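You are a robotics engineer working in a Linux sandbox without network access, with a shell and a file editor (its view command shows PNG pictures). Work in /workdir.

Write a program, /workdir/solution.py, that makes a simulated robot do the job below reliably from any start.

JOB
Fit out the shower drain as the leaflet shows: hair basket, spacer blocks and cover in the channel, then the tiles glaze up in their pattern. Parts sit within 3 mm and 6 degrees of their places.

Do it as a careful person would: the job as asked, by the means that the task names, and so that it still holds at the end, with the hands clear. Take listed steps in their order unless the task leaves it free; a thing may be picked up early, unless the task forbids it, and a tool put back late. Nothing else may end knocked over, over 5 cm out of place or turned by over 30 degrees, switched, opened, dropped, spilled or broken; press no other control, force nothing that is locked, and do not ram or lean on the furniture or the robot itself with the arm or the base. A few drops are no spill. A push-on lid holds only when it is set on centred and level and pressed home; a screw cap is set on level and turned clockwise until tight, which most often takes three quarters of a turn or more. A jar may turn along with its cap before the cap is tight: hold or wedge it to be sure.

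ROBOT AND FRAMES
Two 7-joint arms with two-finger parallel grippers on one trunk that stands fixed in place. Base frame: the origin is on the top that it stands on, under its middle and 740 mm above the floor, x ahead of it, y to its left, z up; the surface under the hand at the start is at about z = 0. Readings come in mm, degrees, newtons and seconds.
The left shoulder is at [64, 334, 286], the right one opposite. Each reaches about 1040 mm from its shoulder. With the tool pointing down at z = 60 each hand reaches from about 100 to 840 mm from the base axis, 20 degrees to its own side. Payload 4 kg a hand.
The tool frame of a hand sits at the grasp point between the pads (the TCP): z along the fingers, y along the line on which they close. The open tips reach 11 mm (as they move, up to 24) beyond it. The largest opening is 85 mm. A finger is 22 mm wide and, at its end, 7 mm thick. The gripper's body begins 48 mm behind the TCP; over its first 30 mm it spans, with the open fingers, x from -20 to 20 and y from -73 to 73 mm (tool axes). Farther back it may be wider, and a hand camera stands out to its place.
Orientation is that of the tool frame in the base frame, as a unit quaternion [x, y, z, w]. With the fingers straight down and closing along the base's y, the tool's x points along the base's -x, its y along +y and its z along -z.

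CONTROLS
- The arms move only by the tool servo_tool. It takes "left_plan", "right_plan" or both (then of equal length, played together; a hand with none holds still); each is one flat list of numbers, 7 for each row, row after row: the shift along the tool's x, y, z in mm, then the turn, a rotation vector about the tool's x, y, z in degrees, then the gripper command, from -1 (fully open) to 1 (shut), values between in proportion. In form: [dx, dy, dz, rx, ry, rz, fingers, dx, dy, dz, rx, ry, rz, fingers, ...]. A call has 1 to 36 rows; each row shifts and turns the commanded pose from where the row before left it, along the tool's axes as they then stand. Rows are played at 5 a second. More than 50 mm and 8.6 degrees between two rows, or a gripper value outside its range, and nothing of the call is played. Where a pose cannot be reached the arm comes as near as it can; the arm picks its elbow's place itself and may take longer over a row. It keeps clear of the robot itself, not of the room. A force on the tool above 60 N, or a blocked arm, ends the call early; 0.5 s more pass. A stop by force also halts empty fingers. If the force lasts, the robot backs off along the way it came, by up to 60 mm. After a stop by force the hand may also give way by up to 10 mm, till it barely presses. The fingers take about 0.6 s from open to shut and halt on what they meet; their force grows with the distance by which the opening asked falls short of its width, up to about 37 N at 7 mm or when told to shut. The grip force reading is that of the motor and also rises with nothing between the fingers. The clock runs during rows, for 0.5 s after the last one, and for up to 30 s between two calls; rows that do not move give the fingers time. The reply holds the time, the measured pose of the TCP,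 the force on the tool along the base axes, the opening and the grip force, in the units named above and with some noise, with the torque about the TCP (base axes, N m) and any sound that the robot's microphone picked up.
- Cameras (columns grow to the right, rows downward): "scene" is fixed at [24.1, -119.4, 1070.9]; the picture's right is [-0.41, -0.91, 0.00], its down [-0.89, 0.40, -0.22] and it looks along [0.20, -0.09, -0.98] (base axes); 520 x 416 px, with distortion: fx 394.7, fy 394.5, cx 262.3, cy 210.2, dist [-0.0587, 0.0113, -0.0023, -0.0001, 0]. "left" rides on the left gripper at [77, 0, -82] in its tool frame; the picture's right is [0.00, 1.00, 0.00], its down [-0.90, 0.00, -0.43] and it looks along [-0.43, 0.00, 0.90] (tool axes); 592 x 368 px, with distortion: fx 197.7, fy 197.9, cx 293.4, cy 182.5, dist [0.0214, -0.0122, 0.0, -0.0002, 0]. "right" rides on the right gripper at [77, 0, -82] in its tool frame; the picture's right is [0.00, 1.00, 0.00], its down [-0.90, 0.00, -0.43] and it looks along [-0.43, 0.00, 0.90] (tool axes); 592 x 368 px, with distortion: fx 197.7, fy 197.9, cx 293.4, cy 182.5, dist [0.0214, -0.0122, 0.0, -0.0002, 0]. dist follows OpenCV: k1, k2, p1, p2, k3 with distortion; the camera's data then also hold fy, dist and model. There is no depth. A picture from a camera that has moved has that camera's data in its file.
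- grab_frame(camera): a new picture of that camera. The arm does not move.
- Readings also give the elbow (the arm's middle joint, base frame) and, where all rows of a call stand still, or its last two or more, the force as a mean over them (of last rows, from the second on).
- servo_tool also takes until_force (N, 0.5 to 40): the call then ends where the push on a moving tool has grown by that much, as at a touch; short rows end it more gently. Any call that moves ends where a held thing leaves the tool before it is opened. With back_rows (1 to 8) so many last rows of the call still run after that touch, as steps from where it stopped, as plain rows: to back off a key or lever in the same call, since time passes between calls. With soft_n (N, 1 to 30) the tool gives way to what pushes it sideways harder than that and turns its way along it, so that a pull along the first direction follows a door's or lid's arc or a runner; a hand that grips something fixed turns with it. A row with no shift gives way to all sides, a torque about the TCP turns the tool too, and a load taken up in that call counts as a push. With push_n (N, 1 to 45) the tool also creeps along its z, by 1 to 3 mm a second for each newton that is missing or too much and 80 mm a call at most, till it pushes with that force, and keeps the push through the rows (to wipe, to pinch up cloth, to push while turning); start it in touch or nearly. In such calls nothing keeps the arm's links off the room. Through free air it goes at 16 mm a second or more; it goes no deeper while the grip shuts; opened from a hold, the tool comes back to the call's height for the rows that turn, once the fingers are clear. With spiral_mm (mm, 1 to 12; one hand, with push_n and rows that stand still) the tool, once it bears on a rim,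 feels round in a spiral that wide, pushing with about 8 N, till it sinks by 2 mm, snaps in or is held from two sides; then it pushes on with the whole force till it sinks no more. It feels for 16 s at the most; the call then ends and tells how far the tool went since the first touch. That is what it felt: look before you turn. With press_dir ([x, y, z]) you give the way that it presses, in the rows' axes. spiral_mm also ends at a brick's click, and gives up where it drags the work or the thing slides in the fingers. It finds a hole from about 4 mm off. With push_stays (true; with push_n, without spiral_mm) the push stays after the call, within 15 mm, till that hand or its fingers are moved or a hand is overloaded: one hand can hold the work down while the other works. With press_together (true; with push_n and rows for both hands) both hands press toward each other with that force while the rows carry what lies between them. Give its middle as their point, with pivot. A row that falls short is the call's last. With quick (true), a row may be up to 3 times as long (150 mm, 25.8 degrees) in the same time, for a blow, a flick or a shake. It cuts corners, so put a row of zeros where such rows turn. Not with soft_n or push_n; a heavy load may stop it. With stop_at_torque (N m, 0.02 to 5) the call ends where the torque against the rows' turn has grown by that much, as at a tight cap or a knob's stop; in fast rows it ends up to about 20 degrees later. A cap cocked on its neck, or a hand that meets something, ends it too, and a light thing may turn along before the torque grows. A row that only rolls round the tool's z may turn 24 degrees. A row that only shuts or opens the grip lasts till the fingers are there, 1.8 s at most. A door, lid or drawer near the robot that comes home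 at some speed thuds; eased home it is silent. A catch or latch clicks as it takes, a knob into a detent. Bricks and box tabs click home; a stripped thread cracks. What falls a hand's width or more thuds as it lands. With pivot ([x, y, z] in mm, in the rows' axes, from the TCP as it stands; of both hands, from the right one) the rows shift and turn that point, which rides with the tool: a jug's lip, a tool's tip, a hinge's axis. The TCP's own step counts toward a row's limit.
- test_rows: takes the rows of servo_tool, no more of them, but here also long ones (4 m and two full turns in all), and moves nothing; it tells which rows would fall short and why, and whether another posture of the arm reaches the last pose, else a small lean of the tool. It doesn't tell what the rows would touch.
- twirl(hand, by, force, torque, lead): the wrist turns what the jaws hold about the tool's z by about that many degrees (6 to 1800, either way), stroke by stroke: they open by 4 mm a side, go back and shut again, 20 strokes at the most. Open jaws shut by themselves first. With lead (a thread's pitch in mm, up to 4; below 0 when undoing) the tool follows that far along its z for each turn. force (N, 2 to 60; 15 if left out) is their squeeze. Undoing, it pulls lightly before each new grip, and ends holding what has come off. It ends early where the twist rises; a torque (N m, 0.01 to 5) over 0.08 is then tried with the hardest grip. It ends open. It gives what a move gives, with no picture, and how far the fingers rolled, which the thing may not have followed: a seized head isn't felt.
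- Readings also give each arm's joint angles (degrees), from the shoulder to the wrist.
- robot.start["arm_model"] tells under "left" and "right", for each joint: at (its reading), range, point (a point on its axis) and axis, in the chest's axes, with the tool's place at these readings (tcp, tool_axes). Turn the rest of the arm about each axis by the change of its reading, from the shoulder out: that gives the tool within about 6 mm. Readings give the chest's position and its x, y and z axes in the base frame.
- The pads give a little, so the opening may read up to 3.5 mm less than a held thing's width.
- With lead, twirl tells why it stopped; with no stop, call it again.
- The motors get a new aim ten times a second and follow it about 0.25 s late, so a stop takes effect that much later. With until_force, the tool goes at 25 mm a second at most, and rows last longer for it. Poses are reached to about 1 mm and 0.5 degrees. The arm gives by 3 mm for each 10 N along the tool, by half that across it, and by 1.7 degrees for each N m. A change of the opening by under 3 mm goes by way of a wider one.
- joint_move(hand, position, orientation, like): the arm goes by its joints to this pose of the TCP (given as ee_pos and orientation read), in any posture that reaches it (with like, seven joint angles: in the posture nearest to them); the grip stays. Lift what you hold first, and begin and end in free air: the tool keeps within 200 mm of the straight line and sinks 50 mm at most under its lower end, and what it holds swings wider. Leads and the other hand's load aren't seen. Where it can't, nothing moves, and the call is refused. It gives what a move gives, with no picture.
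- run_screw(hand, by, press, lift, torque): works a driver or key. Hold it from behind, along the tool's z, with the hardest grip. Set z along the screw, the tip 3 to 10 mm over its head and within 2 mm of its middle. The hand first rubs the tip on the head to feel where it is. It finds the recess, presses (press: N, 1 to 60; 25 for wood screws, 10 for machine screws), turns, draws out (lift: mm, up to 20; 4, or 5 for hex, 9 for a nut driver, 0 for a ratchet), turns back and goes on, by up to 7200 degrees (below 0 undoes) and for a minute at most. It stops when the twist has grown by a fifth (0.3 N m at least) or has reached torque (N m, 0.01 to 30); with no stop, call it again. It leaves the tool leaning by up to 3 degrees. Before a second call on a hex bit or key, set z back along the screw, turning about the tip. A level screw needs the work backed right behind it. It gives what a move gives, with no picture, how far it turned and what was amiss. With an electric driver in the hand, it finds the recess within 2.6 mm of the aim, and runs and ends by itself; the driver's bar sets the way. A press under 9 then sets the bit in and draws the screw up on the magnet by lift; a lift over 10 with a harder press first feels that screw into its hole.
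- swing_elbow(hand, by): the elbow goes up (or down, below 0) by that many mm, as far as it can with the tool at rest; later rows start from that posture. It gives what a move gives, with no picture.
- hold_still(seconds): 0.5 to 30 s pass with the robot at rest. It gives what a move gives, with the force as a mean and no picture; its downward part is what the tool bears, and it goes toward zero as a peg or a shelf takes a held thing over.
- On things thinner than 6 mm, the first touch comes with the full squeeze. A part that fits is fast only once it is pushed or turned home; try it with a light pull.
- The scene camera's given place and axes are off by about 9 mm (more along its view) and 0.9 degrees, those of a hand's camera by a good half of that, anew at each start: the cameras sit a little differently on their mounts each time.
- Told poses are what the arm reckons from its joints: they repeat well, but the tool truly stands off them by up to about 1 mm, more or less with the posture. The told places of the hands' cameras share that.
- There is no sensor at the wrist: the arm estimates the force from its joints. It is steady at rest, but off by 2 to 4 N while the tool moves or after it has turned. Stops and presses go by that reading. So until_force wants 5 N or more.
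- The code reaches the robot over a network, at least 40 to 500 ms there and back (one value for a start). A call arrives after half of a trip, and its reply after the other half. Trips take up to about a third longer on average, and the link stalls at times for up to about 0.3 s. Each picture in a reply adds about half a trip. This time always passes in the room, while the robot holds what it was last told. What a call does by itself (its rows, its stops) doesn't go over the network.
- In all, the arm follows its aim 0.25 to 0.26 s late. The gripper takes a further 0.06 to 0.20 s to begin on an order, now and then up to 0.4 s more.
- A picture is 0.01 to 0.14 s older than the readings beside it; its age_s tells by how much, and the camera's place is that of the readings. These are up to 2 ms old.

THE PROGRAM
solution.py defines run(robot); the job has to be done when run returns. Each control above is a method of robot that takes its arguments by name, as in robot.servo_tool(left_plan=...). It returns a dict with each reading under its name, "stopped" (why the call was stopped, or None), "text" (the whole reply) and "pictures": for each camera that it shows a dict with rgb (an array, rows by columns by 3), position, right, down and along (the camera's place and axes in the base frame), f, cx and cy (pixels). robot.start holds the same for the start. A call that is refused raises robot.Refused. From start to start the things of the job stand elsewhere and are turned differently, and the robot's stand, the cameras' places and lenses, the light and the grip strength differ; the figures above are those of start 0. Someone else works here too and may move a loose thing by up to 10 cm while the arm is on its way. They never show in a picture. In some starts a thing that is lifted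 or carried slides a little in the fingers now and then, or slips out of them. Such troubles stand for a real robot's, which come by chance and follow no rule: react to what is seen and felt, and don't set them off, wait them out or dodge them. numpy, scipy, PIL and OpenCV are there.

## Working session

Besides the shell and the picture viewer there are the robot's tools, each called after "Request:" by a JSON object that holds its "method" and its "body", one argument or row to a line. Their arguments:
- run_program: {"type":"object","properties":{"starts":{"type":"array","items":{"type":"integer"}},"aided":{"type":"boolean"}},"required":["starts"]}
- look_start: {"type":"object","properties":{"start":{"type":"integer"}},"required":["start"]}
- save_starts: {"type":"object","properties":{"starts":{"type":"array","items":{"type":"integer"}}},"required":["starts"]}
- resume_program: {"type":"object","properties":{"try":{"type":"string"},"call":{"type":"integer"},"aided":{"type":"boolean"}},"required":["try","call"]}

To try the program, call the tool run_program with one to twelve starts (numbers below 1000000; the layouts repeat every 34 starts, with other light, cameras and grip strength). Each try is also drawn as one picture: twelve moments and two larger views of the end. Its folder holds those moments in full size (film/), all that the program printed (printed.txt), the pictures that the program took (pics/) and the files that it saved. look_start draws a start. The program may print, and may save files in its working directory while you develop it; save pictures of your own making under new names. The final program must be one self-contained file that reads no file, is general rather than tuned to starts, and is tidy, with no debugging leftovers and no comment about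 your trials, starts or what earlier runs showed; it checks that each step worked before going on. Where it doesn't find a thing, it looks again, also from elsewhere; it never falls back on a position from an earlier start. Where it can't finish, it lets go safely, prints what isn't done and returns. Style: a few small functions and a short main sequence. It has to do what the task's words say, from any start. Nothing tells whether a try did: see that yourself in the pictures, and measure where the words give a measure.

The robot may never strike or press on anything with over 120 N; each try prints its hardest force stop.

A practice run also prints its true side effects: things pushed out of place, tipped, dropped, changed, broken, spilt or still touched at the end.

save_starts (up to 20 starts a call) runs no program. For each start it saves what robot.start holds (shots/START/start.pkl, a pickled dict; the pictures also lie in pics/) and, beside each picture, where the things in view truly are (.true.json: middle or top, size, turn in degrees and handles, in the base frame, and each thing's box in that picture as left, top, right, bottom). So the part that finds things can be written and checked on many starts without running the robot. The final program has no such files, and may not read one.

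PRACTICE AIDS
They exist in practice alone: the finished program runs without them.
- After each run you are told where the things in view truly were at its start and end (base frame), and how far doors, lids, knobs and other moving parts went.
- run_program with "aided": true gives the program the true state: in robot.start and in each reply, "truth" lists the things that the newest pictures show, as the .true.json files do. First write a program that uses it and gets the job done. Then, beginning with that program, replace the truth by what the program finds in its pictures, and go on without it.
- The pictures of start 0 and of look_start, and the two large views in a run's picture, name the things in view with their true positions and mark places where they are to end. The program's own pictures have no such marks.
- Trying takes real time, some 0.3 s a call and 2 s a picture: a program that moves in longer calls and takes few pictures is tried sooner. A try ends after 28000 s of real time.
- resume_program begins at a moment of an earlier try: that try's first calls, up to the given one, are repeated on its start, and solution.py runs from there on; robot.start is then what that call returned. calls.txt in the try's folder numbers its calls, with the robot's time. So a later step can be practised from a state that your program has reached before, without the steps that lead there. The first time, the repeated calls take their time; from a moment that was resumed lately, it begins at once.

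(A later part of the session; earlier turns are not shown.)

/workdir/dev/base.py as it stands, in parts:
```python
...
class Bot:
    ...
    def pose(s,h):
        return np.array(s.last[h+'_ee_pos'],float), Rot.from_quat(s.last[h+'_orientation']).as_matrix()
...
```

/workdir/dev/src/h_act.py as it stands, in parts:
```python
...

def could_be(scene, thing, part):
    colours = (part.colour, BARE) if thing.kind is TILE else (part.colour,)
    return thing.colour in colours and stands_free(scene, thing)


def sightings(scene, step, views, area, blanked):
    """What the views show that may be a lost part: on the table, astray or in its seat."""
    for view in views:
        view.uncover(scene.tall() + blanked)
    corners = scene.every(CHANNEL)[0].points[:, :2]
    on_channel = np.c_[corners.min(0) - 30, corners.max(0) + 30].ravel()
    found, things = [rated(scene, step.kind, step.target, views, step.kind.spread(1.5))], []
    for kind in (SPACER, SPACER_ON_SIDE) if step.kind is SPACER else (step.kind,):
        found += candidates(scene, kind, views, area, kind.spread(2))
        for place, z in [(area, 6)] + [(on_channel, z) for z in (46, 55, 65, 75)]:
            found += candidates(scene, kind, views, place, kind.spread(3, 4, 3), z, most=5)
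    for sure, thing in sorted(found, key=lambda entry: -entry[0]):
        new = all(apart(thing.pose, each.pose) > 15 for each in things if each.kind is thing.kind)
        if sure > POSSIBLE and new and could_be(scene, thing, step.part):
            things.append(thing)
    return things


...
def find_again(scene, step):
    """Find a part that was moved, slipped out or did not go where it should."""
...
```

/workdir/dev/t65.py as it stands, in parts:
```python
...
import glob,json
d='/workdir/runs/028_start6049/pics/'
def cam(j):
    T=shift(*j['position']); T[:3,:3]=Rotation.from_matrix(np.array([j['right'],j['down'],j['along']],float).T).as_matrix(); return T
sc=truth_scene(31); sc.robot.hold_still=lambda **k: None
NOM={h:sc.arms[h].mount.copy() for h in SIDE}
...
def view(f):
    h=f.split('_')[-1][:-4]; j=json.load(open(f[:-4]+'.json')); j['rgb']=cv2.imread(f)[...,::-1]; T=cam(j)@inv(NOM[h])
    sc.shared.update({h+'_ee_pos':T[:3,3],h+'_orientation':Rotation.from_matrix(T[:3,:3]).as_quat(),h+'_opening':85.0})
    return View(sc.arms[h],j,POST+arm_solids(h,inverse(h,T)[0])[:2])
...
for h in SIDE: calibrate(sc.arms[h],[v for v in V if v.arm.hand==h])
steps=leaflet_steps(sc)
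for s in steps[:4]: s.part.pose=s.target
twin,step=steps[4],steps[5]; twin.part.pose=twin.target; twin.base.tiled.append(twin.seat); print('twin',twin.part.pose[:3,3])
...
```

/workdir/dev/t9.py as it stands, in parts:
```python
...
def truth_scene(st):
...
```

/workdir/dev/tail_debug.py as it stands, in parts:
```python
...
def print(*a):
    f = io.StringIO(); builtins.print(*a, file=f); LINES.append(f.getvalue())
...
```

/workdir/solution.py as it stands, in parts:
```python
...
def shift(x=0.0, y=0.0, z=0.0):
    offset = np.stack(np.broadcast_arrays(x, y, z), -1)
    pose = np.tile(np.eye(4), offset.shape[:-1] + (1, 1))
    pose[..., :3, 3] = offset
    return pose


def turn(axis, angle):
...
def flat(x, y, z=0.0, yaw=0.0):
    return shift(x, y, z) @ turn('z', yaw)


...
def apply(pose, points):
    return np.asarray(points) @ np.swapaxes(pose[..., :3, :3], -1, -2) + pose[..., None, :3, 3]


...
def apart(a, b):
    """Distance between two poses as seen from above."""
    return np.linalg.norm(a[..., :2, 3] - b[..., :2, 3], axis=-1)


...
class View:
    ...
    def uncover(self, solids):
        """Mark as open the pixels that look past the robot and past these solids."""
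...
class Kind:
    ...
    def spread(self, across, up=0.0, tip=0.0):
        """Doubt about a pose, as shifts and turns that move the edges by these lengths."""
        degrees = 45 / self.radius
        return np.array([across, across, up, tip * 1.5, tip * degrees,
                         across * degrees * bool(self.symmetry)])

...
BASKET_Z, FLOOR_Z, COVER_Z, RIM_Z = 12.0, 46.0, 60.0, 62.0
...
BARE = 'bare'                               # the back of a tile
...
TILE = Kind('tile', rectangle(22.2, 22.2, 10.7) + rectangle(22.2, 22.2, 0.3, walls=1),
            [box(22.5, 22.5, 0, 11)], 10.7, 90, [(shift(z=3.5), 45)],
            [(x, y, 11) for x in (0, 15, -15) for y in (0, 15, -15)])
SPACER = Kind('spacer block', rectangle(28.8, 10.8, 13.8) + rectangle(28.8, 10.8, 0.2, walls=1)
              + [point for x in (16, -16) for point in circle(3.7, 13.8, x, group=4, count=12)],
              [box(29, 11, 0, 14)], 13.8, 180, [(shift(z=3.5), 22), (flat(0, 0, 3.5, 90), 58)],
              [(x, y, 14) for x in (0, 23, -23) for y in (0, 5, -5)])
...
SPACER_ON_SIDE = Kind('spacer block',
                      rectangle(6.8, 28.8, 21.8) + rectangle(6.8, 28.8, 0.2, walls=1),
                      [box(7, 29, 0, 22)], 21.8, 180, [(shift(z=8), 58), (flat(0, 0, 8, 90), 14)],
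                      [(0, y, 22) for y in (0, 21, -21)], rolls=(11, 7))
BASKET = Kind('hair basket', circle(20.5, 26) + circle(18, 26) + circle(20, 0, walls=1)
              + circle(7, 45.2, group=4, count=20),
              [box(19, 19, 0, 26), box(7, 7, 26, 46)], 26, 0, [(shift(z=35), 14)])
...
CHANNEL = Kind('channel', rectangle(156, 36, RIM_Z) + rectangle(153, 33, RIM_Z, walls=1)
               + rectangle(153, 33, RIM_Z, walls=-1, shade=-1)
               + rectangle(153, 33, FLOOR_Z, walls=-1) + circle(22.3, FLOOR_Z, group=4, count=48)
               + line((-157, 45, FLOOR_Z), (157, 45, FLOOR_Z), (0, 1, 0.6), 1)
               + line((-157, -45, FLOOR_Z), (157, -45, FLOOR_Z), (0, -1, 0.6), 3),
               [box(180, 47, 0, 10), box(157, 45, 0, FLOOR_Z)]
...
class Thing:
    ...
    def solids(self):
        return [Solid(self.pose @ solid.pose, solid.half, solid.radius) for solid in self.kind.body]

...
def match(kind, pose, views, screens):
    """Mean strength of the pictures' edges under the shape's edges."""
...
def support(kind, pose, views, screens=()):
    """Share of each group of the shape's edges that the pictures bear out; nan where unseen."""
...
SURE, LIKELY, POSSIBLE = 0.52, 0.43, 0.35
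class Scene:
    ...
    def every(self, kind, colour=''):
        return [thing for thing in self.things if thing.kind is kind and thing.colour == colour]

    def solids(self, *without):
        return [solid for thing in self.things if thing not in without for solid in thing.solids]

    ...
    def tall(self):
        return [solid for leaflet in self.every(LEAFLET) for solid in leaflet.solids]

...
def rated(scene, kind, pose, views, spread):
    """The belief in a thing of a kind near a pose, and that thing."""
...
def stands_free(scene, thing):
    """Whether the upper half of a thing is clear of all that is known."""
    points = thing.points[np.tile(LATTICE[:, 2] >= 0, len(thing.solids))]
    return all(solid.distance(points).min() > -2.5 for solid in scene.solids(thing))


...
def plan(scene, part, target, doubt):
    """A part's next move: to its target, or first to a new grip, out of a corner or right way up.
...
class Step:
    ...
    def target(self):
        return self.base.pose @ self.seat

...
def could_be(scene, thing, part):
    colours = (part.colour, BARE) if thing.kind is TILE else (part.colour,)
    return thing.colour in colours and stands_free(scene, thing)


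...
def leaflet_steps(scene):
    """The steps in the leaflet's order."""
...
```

View /workdir/dev/a.png

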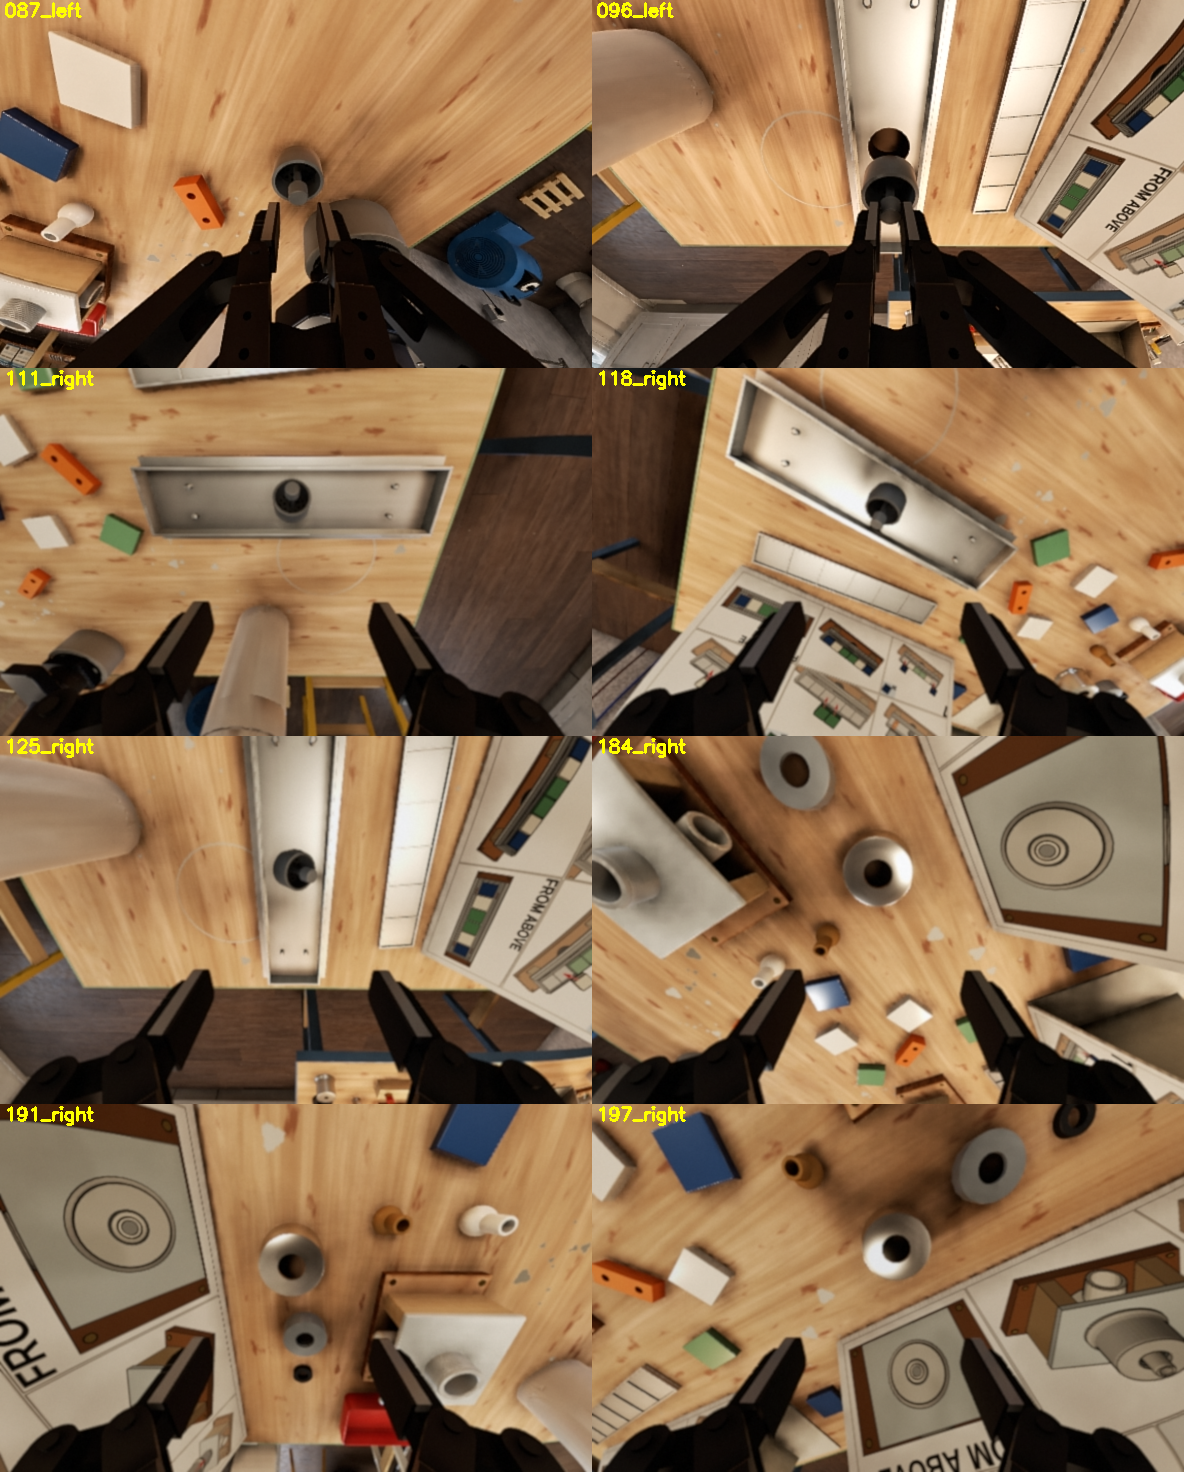

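```bash
cd /workdir; sed -n '/^def fit(/,/^def survey/p' solution.py | grep -v '^$' | head -190; sed -n '/^def on_table/,/^def rolling/p' solution.py; sed -n '/def around/,/def [a-z]*(/p' solution.py; cat dev/build.sh
cat > dev/t66.py <<'E'
exec(open('/workdir/dev/t65.py').read().split("steps=leaflet_steps")[0].replace('028_start6049','029_start7001'))
steps=leaflet_steps(sc); step=steps[0]
near=[view(f) for f in fs if num(f) in (111,118,125)]
sc.things.remove(step.part)
for v in near: v.uncover(sc.tall())
import time; t=time.time()
for heading in range(0,360,45):
  for tilt,depth in ((15,15),(25,11),(35,7)):
    g=step.target@shift(z=FLOOR_Z-BASKET_Z)@turn('z',heading)@turn('y',tilt)@shift(z=-depth)
    sure,th=rated(sc,BASKET,g,near,BASKET.spread(2,4,4))
    print(heading,tilt,round(sure,2),round(match(BASKET,th.pose,near,sc.solids()),2),apply(th.pose,[(0,0,23)])[0].round(1),np.degrees(np.arccos(th.pose[2,2])).round(),could_be(sc,th,step.part),repr(th.colour))
print(time.time()-t,POSSIBLE,SURE)
E
python3 dev/t66.py
```

```text
def fit(kind, pose, views, spread, screens=(), rounds=12):
    """The pose near this one at which the shape's edges lie best on the pictures' edges."""
    seen = [(view, *visible(kind, pose, view, screens)) for view in views]
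    seen = [entry for entry in seen if len(entry[1]) > 8]
    free = np.flatnonzero(spread)
    if not (seen and len(free)):
        return pose
    spread = np.array(spread, float)[free]
    mean, scatter = np.zeros(len(free)), np.diag(spread ** 2)
    random = np.random.default_rng(0)
    steps = np.zeros((60 * len(free), 6))
    for _ in range(rounds):
        steps[:, free] = random.multivariate_normal(mean, scatter, len(steps))
        score = -3 * ((steps[:, free] / spread) ** 2).sum(1)
        poses = pose @ from_steps(steps)
        for view, edges, across in seen:
            pixels = view.pixels(edges[:, :3], poses)
            width = np.maximum(0.5 * (pixels[:30] * across).sum(-1).std(0), 0.6 * ZOOM)[:, None]
            score += np.sqrt(step_across(view, pixels, across * width, edges[:, 10]) + 6).sum(-1)
        best = steps[np.argsort(-score)[:len(steps) // 8]][:, free]
        mean, scatter = best.mean(0), 0.15 * scatter + 1.2 * np.cov(best.T).reshape(scatter.shape)
    steps[0, free] = mean
    return pose @ from_steps(steps[0])
def match(kind, pose, views, screens):
    """Mean strength of the pictures' edges under the shape's edges."""
    strengths = [0.0]
    for view in views:
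        edges, across = visible(kind, pose, view, screens)
        if len(edges):
            pixels = view.pixels(edges[:, :3], pose)
            strengths += list(np.sqrt(step_across(view, pixels, 0.6 * ZOOM * across, edges[:, 10])))
    return np.mean(strengths)
def support(kind, pose, views, screens=()):
    """Share of each group of the shape's edges that the pictures bear out; nan where unseen."""
    hits, counts = np.zeros(6), np.zeros(6)
    for view in views:
        edges, across = visible(kind, pose, view, screens)
        if len(edges):
            pixels = view.pixels(edges[:, :3], pose)
            over = step_across(view, pixels, ZOOM * across, edges[:, 10])
            lengthwise = step_across(view, pixels, ZOOM * across[:, ::-1] * (1, -1))
            group = edges[:, 9].astype(int)
            hits += np.bincount(group, over > 14 + 2 * lengthwise, 6)
            counts += np.bincount(group, minlength=6)
    return np.where(counts > 3, (hits + 4) / (counts + 6), np.nan)[:5]
def belief(kind, pose, views, screens=(), groups=3):
    """From 0 to 1, how surely the thing is there: its weakest edges count most."""
    shares = support(kind, pose, views, screens)
    shares = np.sort(shares[~np.isnan(shares)])
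    return (2 * shares[:2].mean() + shares.mean()) / 3 if len(shares) >= groups else 0.0
def edge_field(views, frame, size):
    """Mean direction of the edges that the views show on a plane, as cos and sin of twice it."""
    total, count = np.zeros((2, size[1], size[0]), np.float32), 0.3
    for view in views:
        laid = np.float32(view.from_above(frame, size))
        dx, dy = cv2.Sobel(laid, -1, 1, 0) / 4, cv2.Sobel(laid, -1, 0, 1) / 4
        xx, xy, yy = (dx * dx).sum(-1), (dx * dy).sum(-1), (dy * dy).sum(-1)
        seen = cv2.erode(view.from_above(frame, size, view.open), np.ones((3, 3)))
        total += seen * np.array([xx - yy, 2 * xy]) / (xx + yy + 35 ** 2)
        count = count + seen
    return total / count
def scan(kind, views, area, z=0.0, most=12, cell=2.0):
    """The likeliest poses, standing at a height, for a shape's outline."""
    frame, size = ground(area, z + kind.level, cell)
    directions = edge_field(views, frame, size)
    outline = kind.edges[np.isclose(kind.edges[:, 2], kind.level)]
    radius = int(kind.radius / cell) + 2
    span = 15 if kind is LEAFLET else max(kind.symmetry, 0.1) / 2
    yaws = np.arange(-span, span, 120 / radius)
    weights = np.bincount(outline[:, 9].astype(int))[outline[:, 9].astype(int)] ** -0.5
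    best, best_yaw = np.zeros((2, size[1], size[0]), np.float32)
    for yaw in yaws:
        column, row, _ = np.int32(np.round(apply(turn('z', yaw), outline[:, :3]) / cell)).T + radius
        normal = np.arctan2(outline[:, 4], outline[:, 3]) + np.radians(yaw + 90)
        kernels = np.zeros((2, 2 * radius + 1, 2 * radius + 1), np.float32)
        for kernel, wave in zip(kernels, (np.cos(2 * normal), np.sin(2 * normal))):
            np.add.at(kernel, (row, column), wave * weights / weights.sum())
        score = sum(cv2.filter2D(part, -1, kernel, borderType=cv2.BORDER_CONSTANT)
                    for part, kernel in zip(directions, kernels))
        best_yaw[score > best] = yaw
        best = np.maximum(best, score)
    rows, columns = np.nonzero((best == cv2.dilate(best, np.ones((13, 13)))) & (best > 0.15))
    order = np.argsort(-best[rows, columns])[:most]
    return [flat(area[0] + cell * c, area[2] + cell * r, z, float(best_yaw[r, c]))
            for r, c in zip(rows[order], columns[order])]
def colour_of(kind, pose, views, screens):
    """The colour of a tile or block, from the view with the least glare on it."""
    if kind not in (TILE, SPACER, SPACER_ON_SIDE):
        return ''
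    points = apply(pose, LATTICE[::4] * kind.body[0].half * (0.65, 0.65, 0) + (0, 0, kind.level))
    colours = []
    for view in views:
        pixels = view.pixels(points)
        keep = view.sample(pixels, view.open) > 0
        for solid in screens:
            keep &= ~solid.hides(view.camera[:3, 3], points)
        if keep.mean() > 0.5:
            colours.append((np.median(view.sample(pixels)[keep], 0), view))
    if not colours:
        return ''
    colour, view = min(colours, key=lambda entry: entry[0].sum())
    seen = tint(colour) - bare_table(view, *ground(area_round(pose, 130), 0, 4))[1]
    return min(TINTS, key=lambda name: np.linalg.norm(seen - TINTS[name]))
# ---------------------------------------------------------------- camera calibration
TIP_Z = 10.5
FINGERS = Kind('fingers', [point for y in (42.5, -42.5) for point in
                           line((-10.6, y, TIP_Z - 22), (-10.6, y, TIP_Z - 1), (0, 0, -1))
                           + line((-10, y, TIP_Z), (8, y, TIP_Z), (0, 0, -1))], [], 0)
def finger_offset(views):
    """How far the open fingers seem to stand off their place, in the tool's frame."""
    view = copy(views[0])
    view.open, view.rgb = view.framed, np.max([each.rgb for each in views], 0)
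    starts = shift(*np.outer(view.camera[:3, 2], (-14, -7, 0, 7, 14))) @ view.tool
    poses = [fit(FINGERS, start, [view], (6, 6, 6, 0, 0, 0), rounds=18) for start in starts]
    best = max(poses, key=lambda pose: match(FINGERS, pose, [view], ()))
    return (inv(view.tool) @ best)[:3, 3]
def table_features(view):
    """Places, rays and descriptions of marks in the table top."""
    frame, size = ground(area_round(view.tool, 350), 0, 1.0)
    mask = cv2.erode(np.uint8(bare_table(view, frame, size)[0]), np.ones((11, 11)))
    grey = cv2.cvtColor(view.from_above(frame, size), cv2.COLOR_RGB2GRAY)
    keys, looks = cv2.SIFT_create(contrastThreshold=0.008).detectAndCompute(grey, mask)
    spots = apply(frame, np.reshape([(*key.pt, 0) for key in keys], (-1, 3)))
    return view.tool, spots, apply(inv(view.camera), spots), looks
def calibrate(arm, views):
    """Find how the camera sits: the fingers must look right and the table's marks must agree."""
    arm.mount = shift(*-finger_offset(views)) @ arm.mount
    features, pairs = [f for f in map(table_features, views) if len(f[1]) > 5], []
    for k, (a, spots_a, rays_a, looks_a) in enumerate(features):
        for b, spots_b, rays_b, looks_b in features[:k]:
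            matches = cv2.BFMatcher(crossCheck=True).match(looks_a, looks_b)
            i, j, unlike = np.array([(m.queryIdx, m.trainIdx, m.distance) for m in matches], int).T
            keep = (unlike < 250) & (np.linalg.norm(spots_a[i] - spots_b[j], axis=1) < 45)
            pairs.append((a, rays_a[i[keep]], b, rays_b[j[keep]]))
    def turned(angles):
        return from_steps((0, 0, TIP_Z, *angles)) @ shift(z=-TIP_Z) @ arm.mount
    def on_table(camera, rays):
        rays = rays @ camera[:3, :3].T
        return camera[:2, 3] - rays[:, :2] * camera[2, 3] / rays[:, 2:]
    def misses(angles):
        mount = turned(angles)
        return np.concatenate([(on_table(a @ mount, p) - on_table(b @ mount, q)).ravel()
                               for a, p, b, q in pairs] + [angles / 2])
    angles = np.zeros(3)
    for scale in (5.0, 0.7):
        angles = least_squares(misses, angles, loss='cauchy', f_scale=scale).x
    arm.mount = turned(angles)
# ---------------------------------------------------------------- the scene
STOCK = [(LEAFLET, '', 2), (CHANNEL, '', 1), (COVER, '', 1), (BASKET, '', 1), (SPACER, 'orange', 2)]
STOCK += [(TILE, colour, 2) for colour in PATTERN]
PARK = {'right': shift(200, -620, 380) @ pointing_down(90),
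        'left': shift(340, 300, 400) @ pointing_down(90)}
SURVEY = {'right': [(360, -100, 0, 0), (400, -430, -40, -10), (230, -560, -110, 0),
                    (320, -300, -90, -10), (170, -130, -130, 0), (330, -250, 120, 0),
                    (170, -520, 120, -10)],
          'left': [(380, 200, 10, 0), (330, 30, 90, -10), (170, 130, 150, 0),
                   (300, 150, -110, -10)]}
REACH, FAR_SIDE = (-150, 750, -800, 500), (200, 750, -800, 500)
OFFSETS = [flat(0, 0), flat(-40, 30, 0, 25), flat(30, -40, -30, -25)]
SURVEY_Z, LOW_THINGS, TALL_THINGS = 330.0, 80.0, 280.0
SURE, LIKELY, POSSIBLE = 0.52, 0.43, 0.35
class Scene:
    """The arms and what is known of the things on the table."""
    def __init__(self, robot):
        self.robot, self.shared = robot, dict(robot.start)
        self.arms = {hand: Arm(robot, hand, self.shared) for hand in SIDE}
        self.things, self.spots, self.ceiling = [], [], TALL_THINGS
        self.unreached = {hand: [] for hand in SIDE}
    def every(self, kind, colour=''):
        return [thing for thing in self.things if thing.kind is kind and thing.colour == colour]
    def solids(self, *without):
        return [solid for thing in self.things if thing not in without for solid in thing.solids]
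    def around(self, part, pose):
        """The solids near a part at a pose, without those that it stands on or in."""
        below = pose[:3, 3] - np.outer(np.arange(0, 70, 3), UP)
        return [solid for solid in self.solids(part) if 0 < solid.distance(below).min() < 350]
    def tall(self):
        return [solid for leaflet in self.every(LEAFLET) for solid in leaflet.solids]
    def look(self, arm):
        picture = self.robot.grab_frame(camera=arm.hand)['pictures'][arm.hand]
        idle = self.arms[other(arm.hand)]
        view = View(arm, picture, POST + arm_solids(arm.hand, arm.joints)[:2]
                    + arm_solids(idle.hand, idle.joints))
        view.uncover(self.tall())
        return view
    def move(self, arm, goal, load=None):
        """Take the tool to a pose through free air; tell whether it came there."""
        balls = hand_balls(max(arm.asked, arm.opening))
        if load:
            points = apply(inv(arm.tool), load.points[::2])
def on_table(pose):
    return abs(pose[2, 3]) < 2


def headroom(pose):
    """The height that lifts a part over all that lies about."""
    return max(HOVER_Z - pose[2, 3], 35)


def awkwardness(scene, hand, tools, opening, solids):
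    """A cost for each path of tool poses (first axis), infinite where the arm cannot take it."""
    q, room = inverse(hand, tools)
    room = room.min(0)
    parked = robot_solids(other(hand), inverse(other(hand), PARK[other(hand)])[0])
    gap = np.zeros(room.shape)
    gap[room > 2] = clearance(hand, q[:, room > 2], hand_balls(opening),
                              parked + solids).min((0, -1))
    cost = 3 / room.clip(2) + 8 / (gap.clip(0) + 1) + abs(q[0, ..., 6]) / 400
    for posture in scene.unreached[hand]:
        cost += 12 * np.exp(-np.linalg.norm(q - posture, axis=-1).min(0) / 15)
    return np.where(gap > 1, cost, np.inf)


def holds(grip, width, turns):
    """Tool poses in a part's frame, for each tilt about the closing line and each turn."""
    slope = np.sin(np.radians(TILTS))[:, None]
    return (turn('z', turns) @ grip @ shift(14 * slope, 0, 11 * abs(slope))
            @ pointing_down(0, TILTS[:, None]) @ shift(z=-tip_reach(width)))


def efforts(scene, part, pose, turns, sway=0):
    """Cost of holding a part at a pose and of swaying over it, by grip, hand, tilt and turn."""
    path = shift(z=np.linspace(0, headroom(pose), 5)) @ pose @ shift([0, 0, sway, -sway, 0])
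    path, solids = path[:, None, None], scene.around(part, pose)
    return TILT_COST[:, None] / 2 + [
        [awkwardness(scene, hand, path @ holds(grip, width, turns), width + PLAY, solids)
         for hand in SIDE] for grip, width in part.kind.grips]


def obstacles(scene, part):
    return POST + scene.solids(part) + [arm_solids(hand, np.zeros(7))[0] for hand in SIDE]


def room_for(scene, part, pose):
    """The gaps between a part at a pose and each solid."""
    points = Thing(part.kind, pose).points
    return np.array([solid.distance(points).min() for solid in obstacles(scene, part)])


def free_spots(scene, part):
    """Poses on the table at which a part can be set down for a change of grip."""
    yaws = np.arange(0, max(part.kind.symmetry, 1), 45)
    poses = [flat(x, y, 0, yaw) for x, y in scene.spots for yaw in yaws]
    return [pose for pose in poses if room_for(scene, part, pose).min() > 22]


def carry(action, kind, start, here, turns, goal, there, seats):
    """The easiest way between two poses with these efforts; a long part is best not swung round."""
    swing = 1 - np.cos(np.radians(yaw_of(inv(start) @ goal) + seats - turns[:, None]))
    costs = here[..., None] + there[..., None, :] + swing * (kind.radius / 150) ** 2
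    grip, hand, tilt, taken, put = np.unravel_index(costs.argmin(), costs.shape)
    place, width = kind.grips[grip]
    return Way(action, costs.min(), list(SIDE)[hand], width, holds(place, width, [0])[tilt, 0],
               start @ turn('z', turns[taken]), goal @ turn('z', seats[put]))


def rolling(kind, height):
    def around(self, part, pose):
        """The solids near a part at a pose, without those that it stands on or in."""
        below = pose[:3, 3] - np.outer(np.arange(0, 70, 3), UP)
        return [solid for solid in self.solids(part) if 0 < solid.distance(below).min() < 350]

    def tall(self):
#!/bin/bash
cd /workdir; cat dev/src/*.py "$@" > solution.py; python3 -c "import ast;ast.parse(open('solution.py').read())"; wc -l solution.py
0 15 0.76 6.66 [ 301.7 -383.1   57.1] 33.0 False ''
0 25 0.52 5.49 [ 301.2 -382.9   53.3] 19.0 False ''
0 35 0.31 4.96 [ 299.2 -381.8   58.9] 16.0 False ''
45 15 0.73 6.67 [ 301.7 -383.1   57.3] 33.0 False ''
45 25 0.39 5.29 [ 300.4 -382.9   51.1] 14.0 False ''
45 35 0.3 4.74 [ 298.1 -381.    62.4] 12.0 True ''
90 15 0.75 6.71 [ 301.7 -383.    57.5] 33.0 False ''
90 25 0.41 5.32 [ 300.8 -382.6   50.9] 14.0 False ''
90 35 0.34 4.88 [ 301.2 -383.    54.7] 9.0 False ''
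135 15 0.71 6.71 [ 301.7 -382.9   57.3] 33.0 False ''
135 25 0.34 5.14 [ 300.2 -384.7   55.5] 22.0 False ''
135 35 0.26 4.68 [ 298.5 -383.7   60.6] 9.0 True ''
180 15 0.71 6.3 [ 302.1 -383.2   54.3] 32.0 False ''
180 25 0.35 5.15 [ 299.5 -385.1   55.1] 21.0 False ''
180 35 0.35 5.13 [ 299.2 -385.1   56.3] 22.0 False ''
225 15 0.71 6.71 [ 301.6 -382.8   57.1] 33.0 False ''
225 25 0.73 6.7 [ 301.7 -382.8   57.5] 33.0 False ''
225 35 0.7 6.67 [ 301.8 -382.7   57.6] 33.0 False ''
270 15 0.74 6.7 [ 301.6 -383.    57.3] 34.0 False ''
270 25 0.74 6.72 [ 301.7 -383.    57.5] 33.0 False ''
270 35 0.75 6.71 [ 301.7 -383.    57.7] 33.0 False ''
315 15 0.72 6.62 [ 301.7 -383.3   56.8] 33.0 False ''
315 25 0.72 6.67 [ 301.7 -382.9   57.4] 33.0 False ''
315 35 0.72 6.67 [ 301.7 -383.1   57.8] 33.0 False ''
0.8435463905334473 0.35 0.52
```

```bash
cd /workdir; sed -n '/^def stands_free/,/^def survey/p' solution.py | head -60; sed -n '/^def rated/,/^$/p' solution.py; grep -n "^TILT\|^PLAY\|^HOVER_Z\|RELAY_COST =\|RELAY_COST," solution.py; sed -n '/^class Way/,/^def on_table/p' solution.py
cat >> dev/t66.py <<'E'
sure,th=rated(sc,BASKET,step.target@shift(z=34)@turn('y',15)@shift(z=-15),near,BASKET.spread(2,4,4))
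sc.things.append(step.part); step.part.pose=th.pose; print(th.pose.round(2))
for doubt in (1,2,3):
  step.part.pose=th.pose
  w=plan(sc,step.part,step.target,doubt); T=w.start@w.hold; print(w.action,w.hand,round(w.cost,1),w.goal[:3,3].round(),'tool',T[:3,3].round(),T[:3,2].round(2),T[:3,1].round(2))
E
python3 dev/t66.py | tail -8
```

```text
def stands_free(scene, thing):
    """Whether the upper half of a thing is clear of all that is known."""
    points = thing.points[np.tile(LATTICE[:, 2] >= 0, len(thing.solids))]
    return all(solid.distance(points).min() > -2.5 for solid in scene.solids(thing))


def take_stock(scene, views, least):
    """Add what the views show of the wanted things; tell the names of those still missing."""
    found, missing = {}, []
    for kind, colour, count in STOCK:
        if kind not in found and len(scene.every(kind, colour)) < count:
            area, most = (FAR_SIDE, 40) if kind is LEAFLET else (REACH, 14)
            found[kind] = candidates(scene, kind, views, area, kind.spread(2), most=most)
        for sure, thing in found.get(kind, []):
            if (sure > least and thing.colour == colour and len(scene.every(kind, colour)) < count
                    and stands_free(scene, thing)):
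                scene.things.append(thing)
        if kind is LEAFLET:
            for view in views:
                view.uncover(scene.tall())
        missing += [Thing(kind, None, colour).name] * (count - len(scene.every(kind, colour)))
    return missing


def overview(scene, offset):
    """Pictures of the whole table from both hands."""
    views = []
    for hand, stations in SURVEY.items():
        arm = scene.arms[hand]
        scene.park(scene.arms[other(hand)])
        for x, y, yaw, tilt in stations:
            if scene.move(arm, shift(x, y, SURVEY_Z) @ pointing_down(yaw, tilt) @ offset):
                views.append(scene.look(arm))
    return views


def survey(scene):
def rated(scene, kind, pose, views, spread):
    """The belief in a thing of a kind near a pose, and that thing."""
    screens = scene.solids()
    pose = fit(kind, pose, views, spread, screens)
    if kind is LEAFLET and (support(kind, pose, views)[[0, 2]] > 0.6).any():
        lengthwise = pose @ shift(y=np.arange(-90, 90, 2.5))
        pose = max(lengthwise, key=lambda pose: belief(kind, pose, views))
        pose = fit(kind, pose, views, spread)
    return (belief(kind, pose, views, screens),
            Thing(kind, pose, colour_of(kind, pose, views, screens)))

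927:TILTS = np.array([0, -10, 10, -17, 17, -24, 24, -31, 31, -38, 38])
928:TILT_COST = (TILTS / np.where(TILTS < 0, 25, 21)) ** 2
929:RELAY_COST, DRAG_COST, PLAY, HOVER_Z = 3.0, 4.0, 10.0, 100.0
class Way:
    """One hand's way of taking a part from one pose to another."""
    action: str                 # 'seat', 'set down', 'drag' or 'turn over'
    cost: float
    hand: str
    width: float
    hold: np.ndarray            # the tool in the part's frame
    start: np.ndarray
    goal: np.ndarray
    up: tuple = UP              # the line along which the hand comes and goes

    @property
    def final(self):
        return self.action == 'seat'

    def lift(self, height):
        return shift(*np.multiply(self.up, height))

    @property
    def slack(self):
        """Ones for the shifts and the turn that the fingers leave free, in the part's axes."""
        closing = np.round(abs(self.hold[:3, 1]))
        return np.r_[1 - closing, closing]


def on_table(pose):
0.8218750953674316 0.35 0.52
[[   0.07   -0.84    0.54  289.25]
 [   1.      0.07   -0.02 -382.68]
 [  -0.02    0.54    0.84   37.77]
 [   0.      0.      0.      1.  ]]
seat right 3.8 [ 295. -383.   12.] tool [ 323. -384.   88.] [-0.68  0.03 -0.73] [-0.07 -1.    0.02]
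seat right 3.8 [ 295. -383.   12.] tool [ 321. -384.   87.] [-0.54  0.02 -0.84] [-0.07 -1.    0.02]
seat right 4.3 [ 295. -383.   12.] tool [ 321. -384.   87.] [-0.54  0.02 -0.84] [-0.07 -1.    0.02]
```

```bash
cd /workdir; grep -n -A3 "^def apart" solution.py; grep -n -A12 "def hides" solution.py; python3 - <<'E'
p='dev/src/h_act.py'
import glob
p=[f for f in glob.glob('dev/src/*.py') if 'def could_be' in open(f).read()][0]
s=open(p).read()
s=s.replace('''    colours = (part.colour, BARE) if thing.kind is TILE else (part.colour,)
    return thing.colour in colours and stands_free(scene, thing)
''','''    colours = (part.colour, BARE) if thing.kind is TILE else (part.colour,)
    in_outlet = thing.kind is BASKET and apart(thing.pose, scene.every(CHANNEL)[0].pose) < 15
    return thing.colour in colours and (in_outlet or stands_free(scene, thing))


def askew_in_outlet(channel):
    """Poses in which the basket can hang in the outlet's mouth."""
    return [channel.pose @ flat(0, 0, FLOOR_Z, heading) @ turn('y', tilt) @ shift(z=-depth)
            for heading in range(0, 360, 45) for tilt, depth in ((15, 15), (25, 11))]
''')
s=s.replace('''    for kind in (SPACER, SPACER_ON_SIDE) if step.kind is SPACER else (step.kind,):
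        found += candidates''','''    for pose in askew_in_outlet(step.base) if step.kind is BASKET else ():
        found.append(rated(scene, BASKET, pose, views, BASKET.spread(2, 4, 4)))
    for kind in (SPACER, SPACER_ON_SIDE) if step.kind is SPACER else (step.kind,):
        found += candidates''')
open(p,'w').write(s); print(p)
E
dev/build.sh; diff dev/solution_029.py solution.py | grep -c '^[<>]'
cat > dev/t67.py <<'E'
import sys
run,lay,nums=sys.argv[1],int(sys.argv[2]),[int(a) for a in sys.argv[3:]]
exec(open('/workdir/dev/t65.py').read().split("steps=leaflet_steps")[0].replace('028_start6049',run).replace('truth_scene(31)',f'truth_scene({lay})'))
steps=leaflet_steps(sc); step=steps[0]
near=[view(f) for f in fs if num(f) in nums]
sc.things.remove(step.part)
for v in near: v.uncover(sc.tall())
sure,th=rated(sc,BASKET,step.target,near,BASKET.spread(1.5)); print('seat',round(sure,2),th.pose[:3,3].round(1),support(BASKET,th.pose,near,sc.solids()).round(2), 'no screens',support(BASKET,th.pose,near,()).round(2))
print('askew',sorted(round(rated(sc,BASKET,p,near,BASKET.spread(2,4,4))[0],2) for p in askew_in_outlet(step.base))[-4:])
sc.things.append(step.part)
look_round=lambda *a,**k: list(near); overview=lambda *a: []
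step.part.pose=shift(z=36)@step.target
try:
    find_again(sc,step); print('found',step.part.pose[:3,3].round(1),step.part.pose[:3,2].round(2))
except Trouble as t: print(t)
E
python3 dev/t67.py 029_start7001 31 111 118 125 & python3 dev/t67.py 029_start7001 31 66 70 75 80 > dev/o2.txt & wait; echo EMPTY; cat dev/o2.txt; ls runs/029_start6049/pics | grep png | sed -n 15,45p | tr '\n' ' '
```

```text
70:def apart(a, b):
71-    """Distance between two poses as seen from above."""
72-    return np.linalg.norm(a[..., :2, 3] - b[..., :2, 3], axis=-1)
73-
87:    def hides(self, eye, points):
88-        """Whether the solid stands between the eye and each of the points."""
89-        eye, points = apply(inv(self.pose), [eye]), apply(inv(self.pose), points)
90-        faces = np.multiply.outer((-1, 1), np.add(self.half, self.radius + 1))[:, None]
91-        shares = (faces - eye) / (points - eye + 1e-9)
92-        return shares.min(0).max(-1).clip(0) < shares.max(0).min(-1).clip(None, 0.98)
93-
94-
95-def box(half_x, half_y, bottom, top, x=0.0, y=0.0):
96-    return Solid(shift(x, y, (bottom + top) / 2), (half_x, half_y, (top - bottom) / 2))
97-
98-
99-def grown(solids, margin):
dev/src/h_act.py
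1579 solution.py
11
seat 0.0 [ 297.3 -379.6   12. ] [ nan  nan  nan  nan 0.24] no screens [0.52 0.37 0.3  0.54 0.24]
askew [np.float64(0.74), np.float64(0.74), np.float64(0.75), np.float64(0.76)]
found [ 289.  -382.2   38.5] [ 0.55 -0.03  0.83]
EMPTY
seat 0.0 [ 293.7 -387.3   12. ] [ nan  nan  nan  nan 0.23] no screens [0.29 0.39 0.34 0.18 0.23]
askew [np.float64(0.39), np.float64(0.39), np.float64(0.39), np.float64(0.4)]
the hair basket is nowhere to be seen
073_left.png 077_left.png 082_left.png 087_left.png 091_left.png 093_left.png 101_left.png 111_left.png 121_right.png 128_right.png 134_right.png 141_right.png 146_right.png 149_right.png 157_right.png 166_right.png 175_left.png 177_left.png 184_left.png 193_left.png 200_right.png 207_right.png 214_right.png 220_right.png 227_right.png 229_right.png 236_right.png 245_right.png 251_right.png 258_right.png 265_right.png 
```

```bash
cd /workdir; python3 dev/t67.py 029_start6049 31 121 128 134 141 > dev/o1.txt & python3 dev/t67.py 029_start6049 31 111 > dev/o2.txt & python3 dev/t67.py 029_start6049 31 11 14 17 20 25 29 33 > dev/o3.txt & python3 -c "
import cv2,numpy as np
d='runs/029_start6049/pics/'
fs=['111_left','121_right','128_right','134_right']
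ims=[cv2.imread(d+f+'.png') for f in fs]
cv2.imwrite('dev/a.png',np.vstack([np.hstack(ims[i:i+2]) for i in range(0,4,2)]))
"; wait; tail -n 5 dev/o1.txt dev/o2.txt dev/o3.txt
```

```text
==> dev/o1.txt <==
seat 0.0 [ 295.6 -382.    12. ] [ nan  nan  nan  nan 0.95] no screens [0.5  0.63 0.57 0.58 0.95]
askew [np.float64(0.71), np.float64(0.72), np.float64(0.73), np.float64(0.73)]
found [ 298.4 -388.4   15.4] [-0.07  0.17  0.98]

==> dev/o2.txt <==
seat 0.0 [ 295.3 -383.7   12. ] [ nan  nan  nan  nan 0.88] no screens [0.54 0.73 0.59 0.43 0.88]
askew [np.float64(0.68), np.float64(0.69), np.float64(0.7), np.float64(0.7)]
found [ 295.3 -384.1   21.4] [0.   0.14 0.99]

==> dev/o3.txt <==
seat 0.0 [ 292.6 -387.4   12. ] [ nan  nan  nan  nan 0.28] no screens [0.67 0.95 0.87 0.32 0.28]
askew [np.float64(0.68), np.float64(0.68), np.float64(0.68), np.float64(0.69)]
found [ 294.8 -384.1   20.5] [0.02 0.13 0.99]
```

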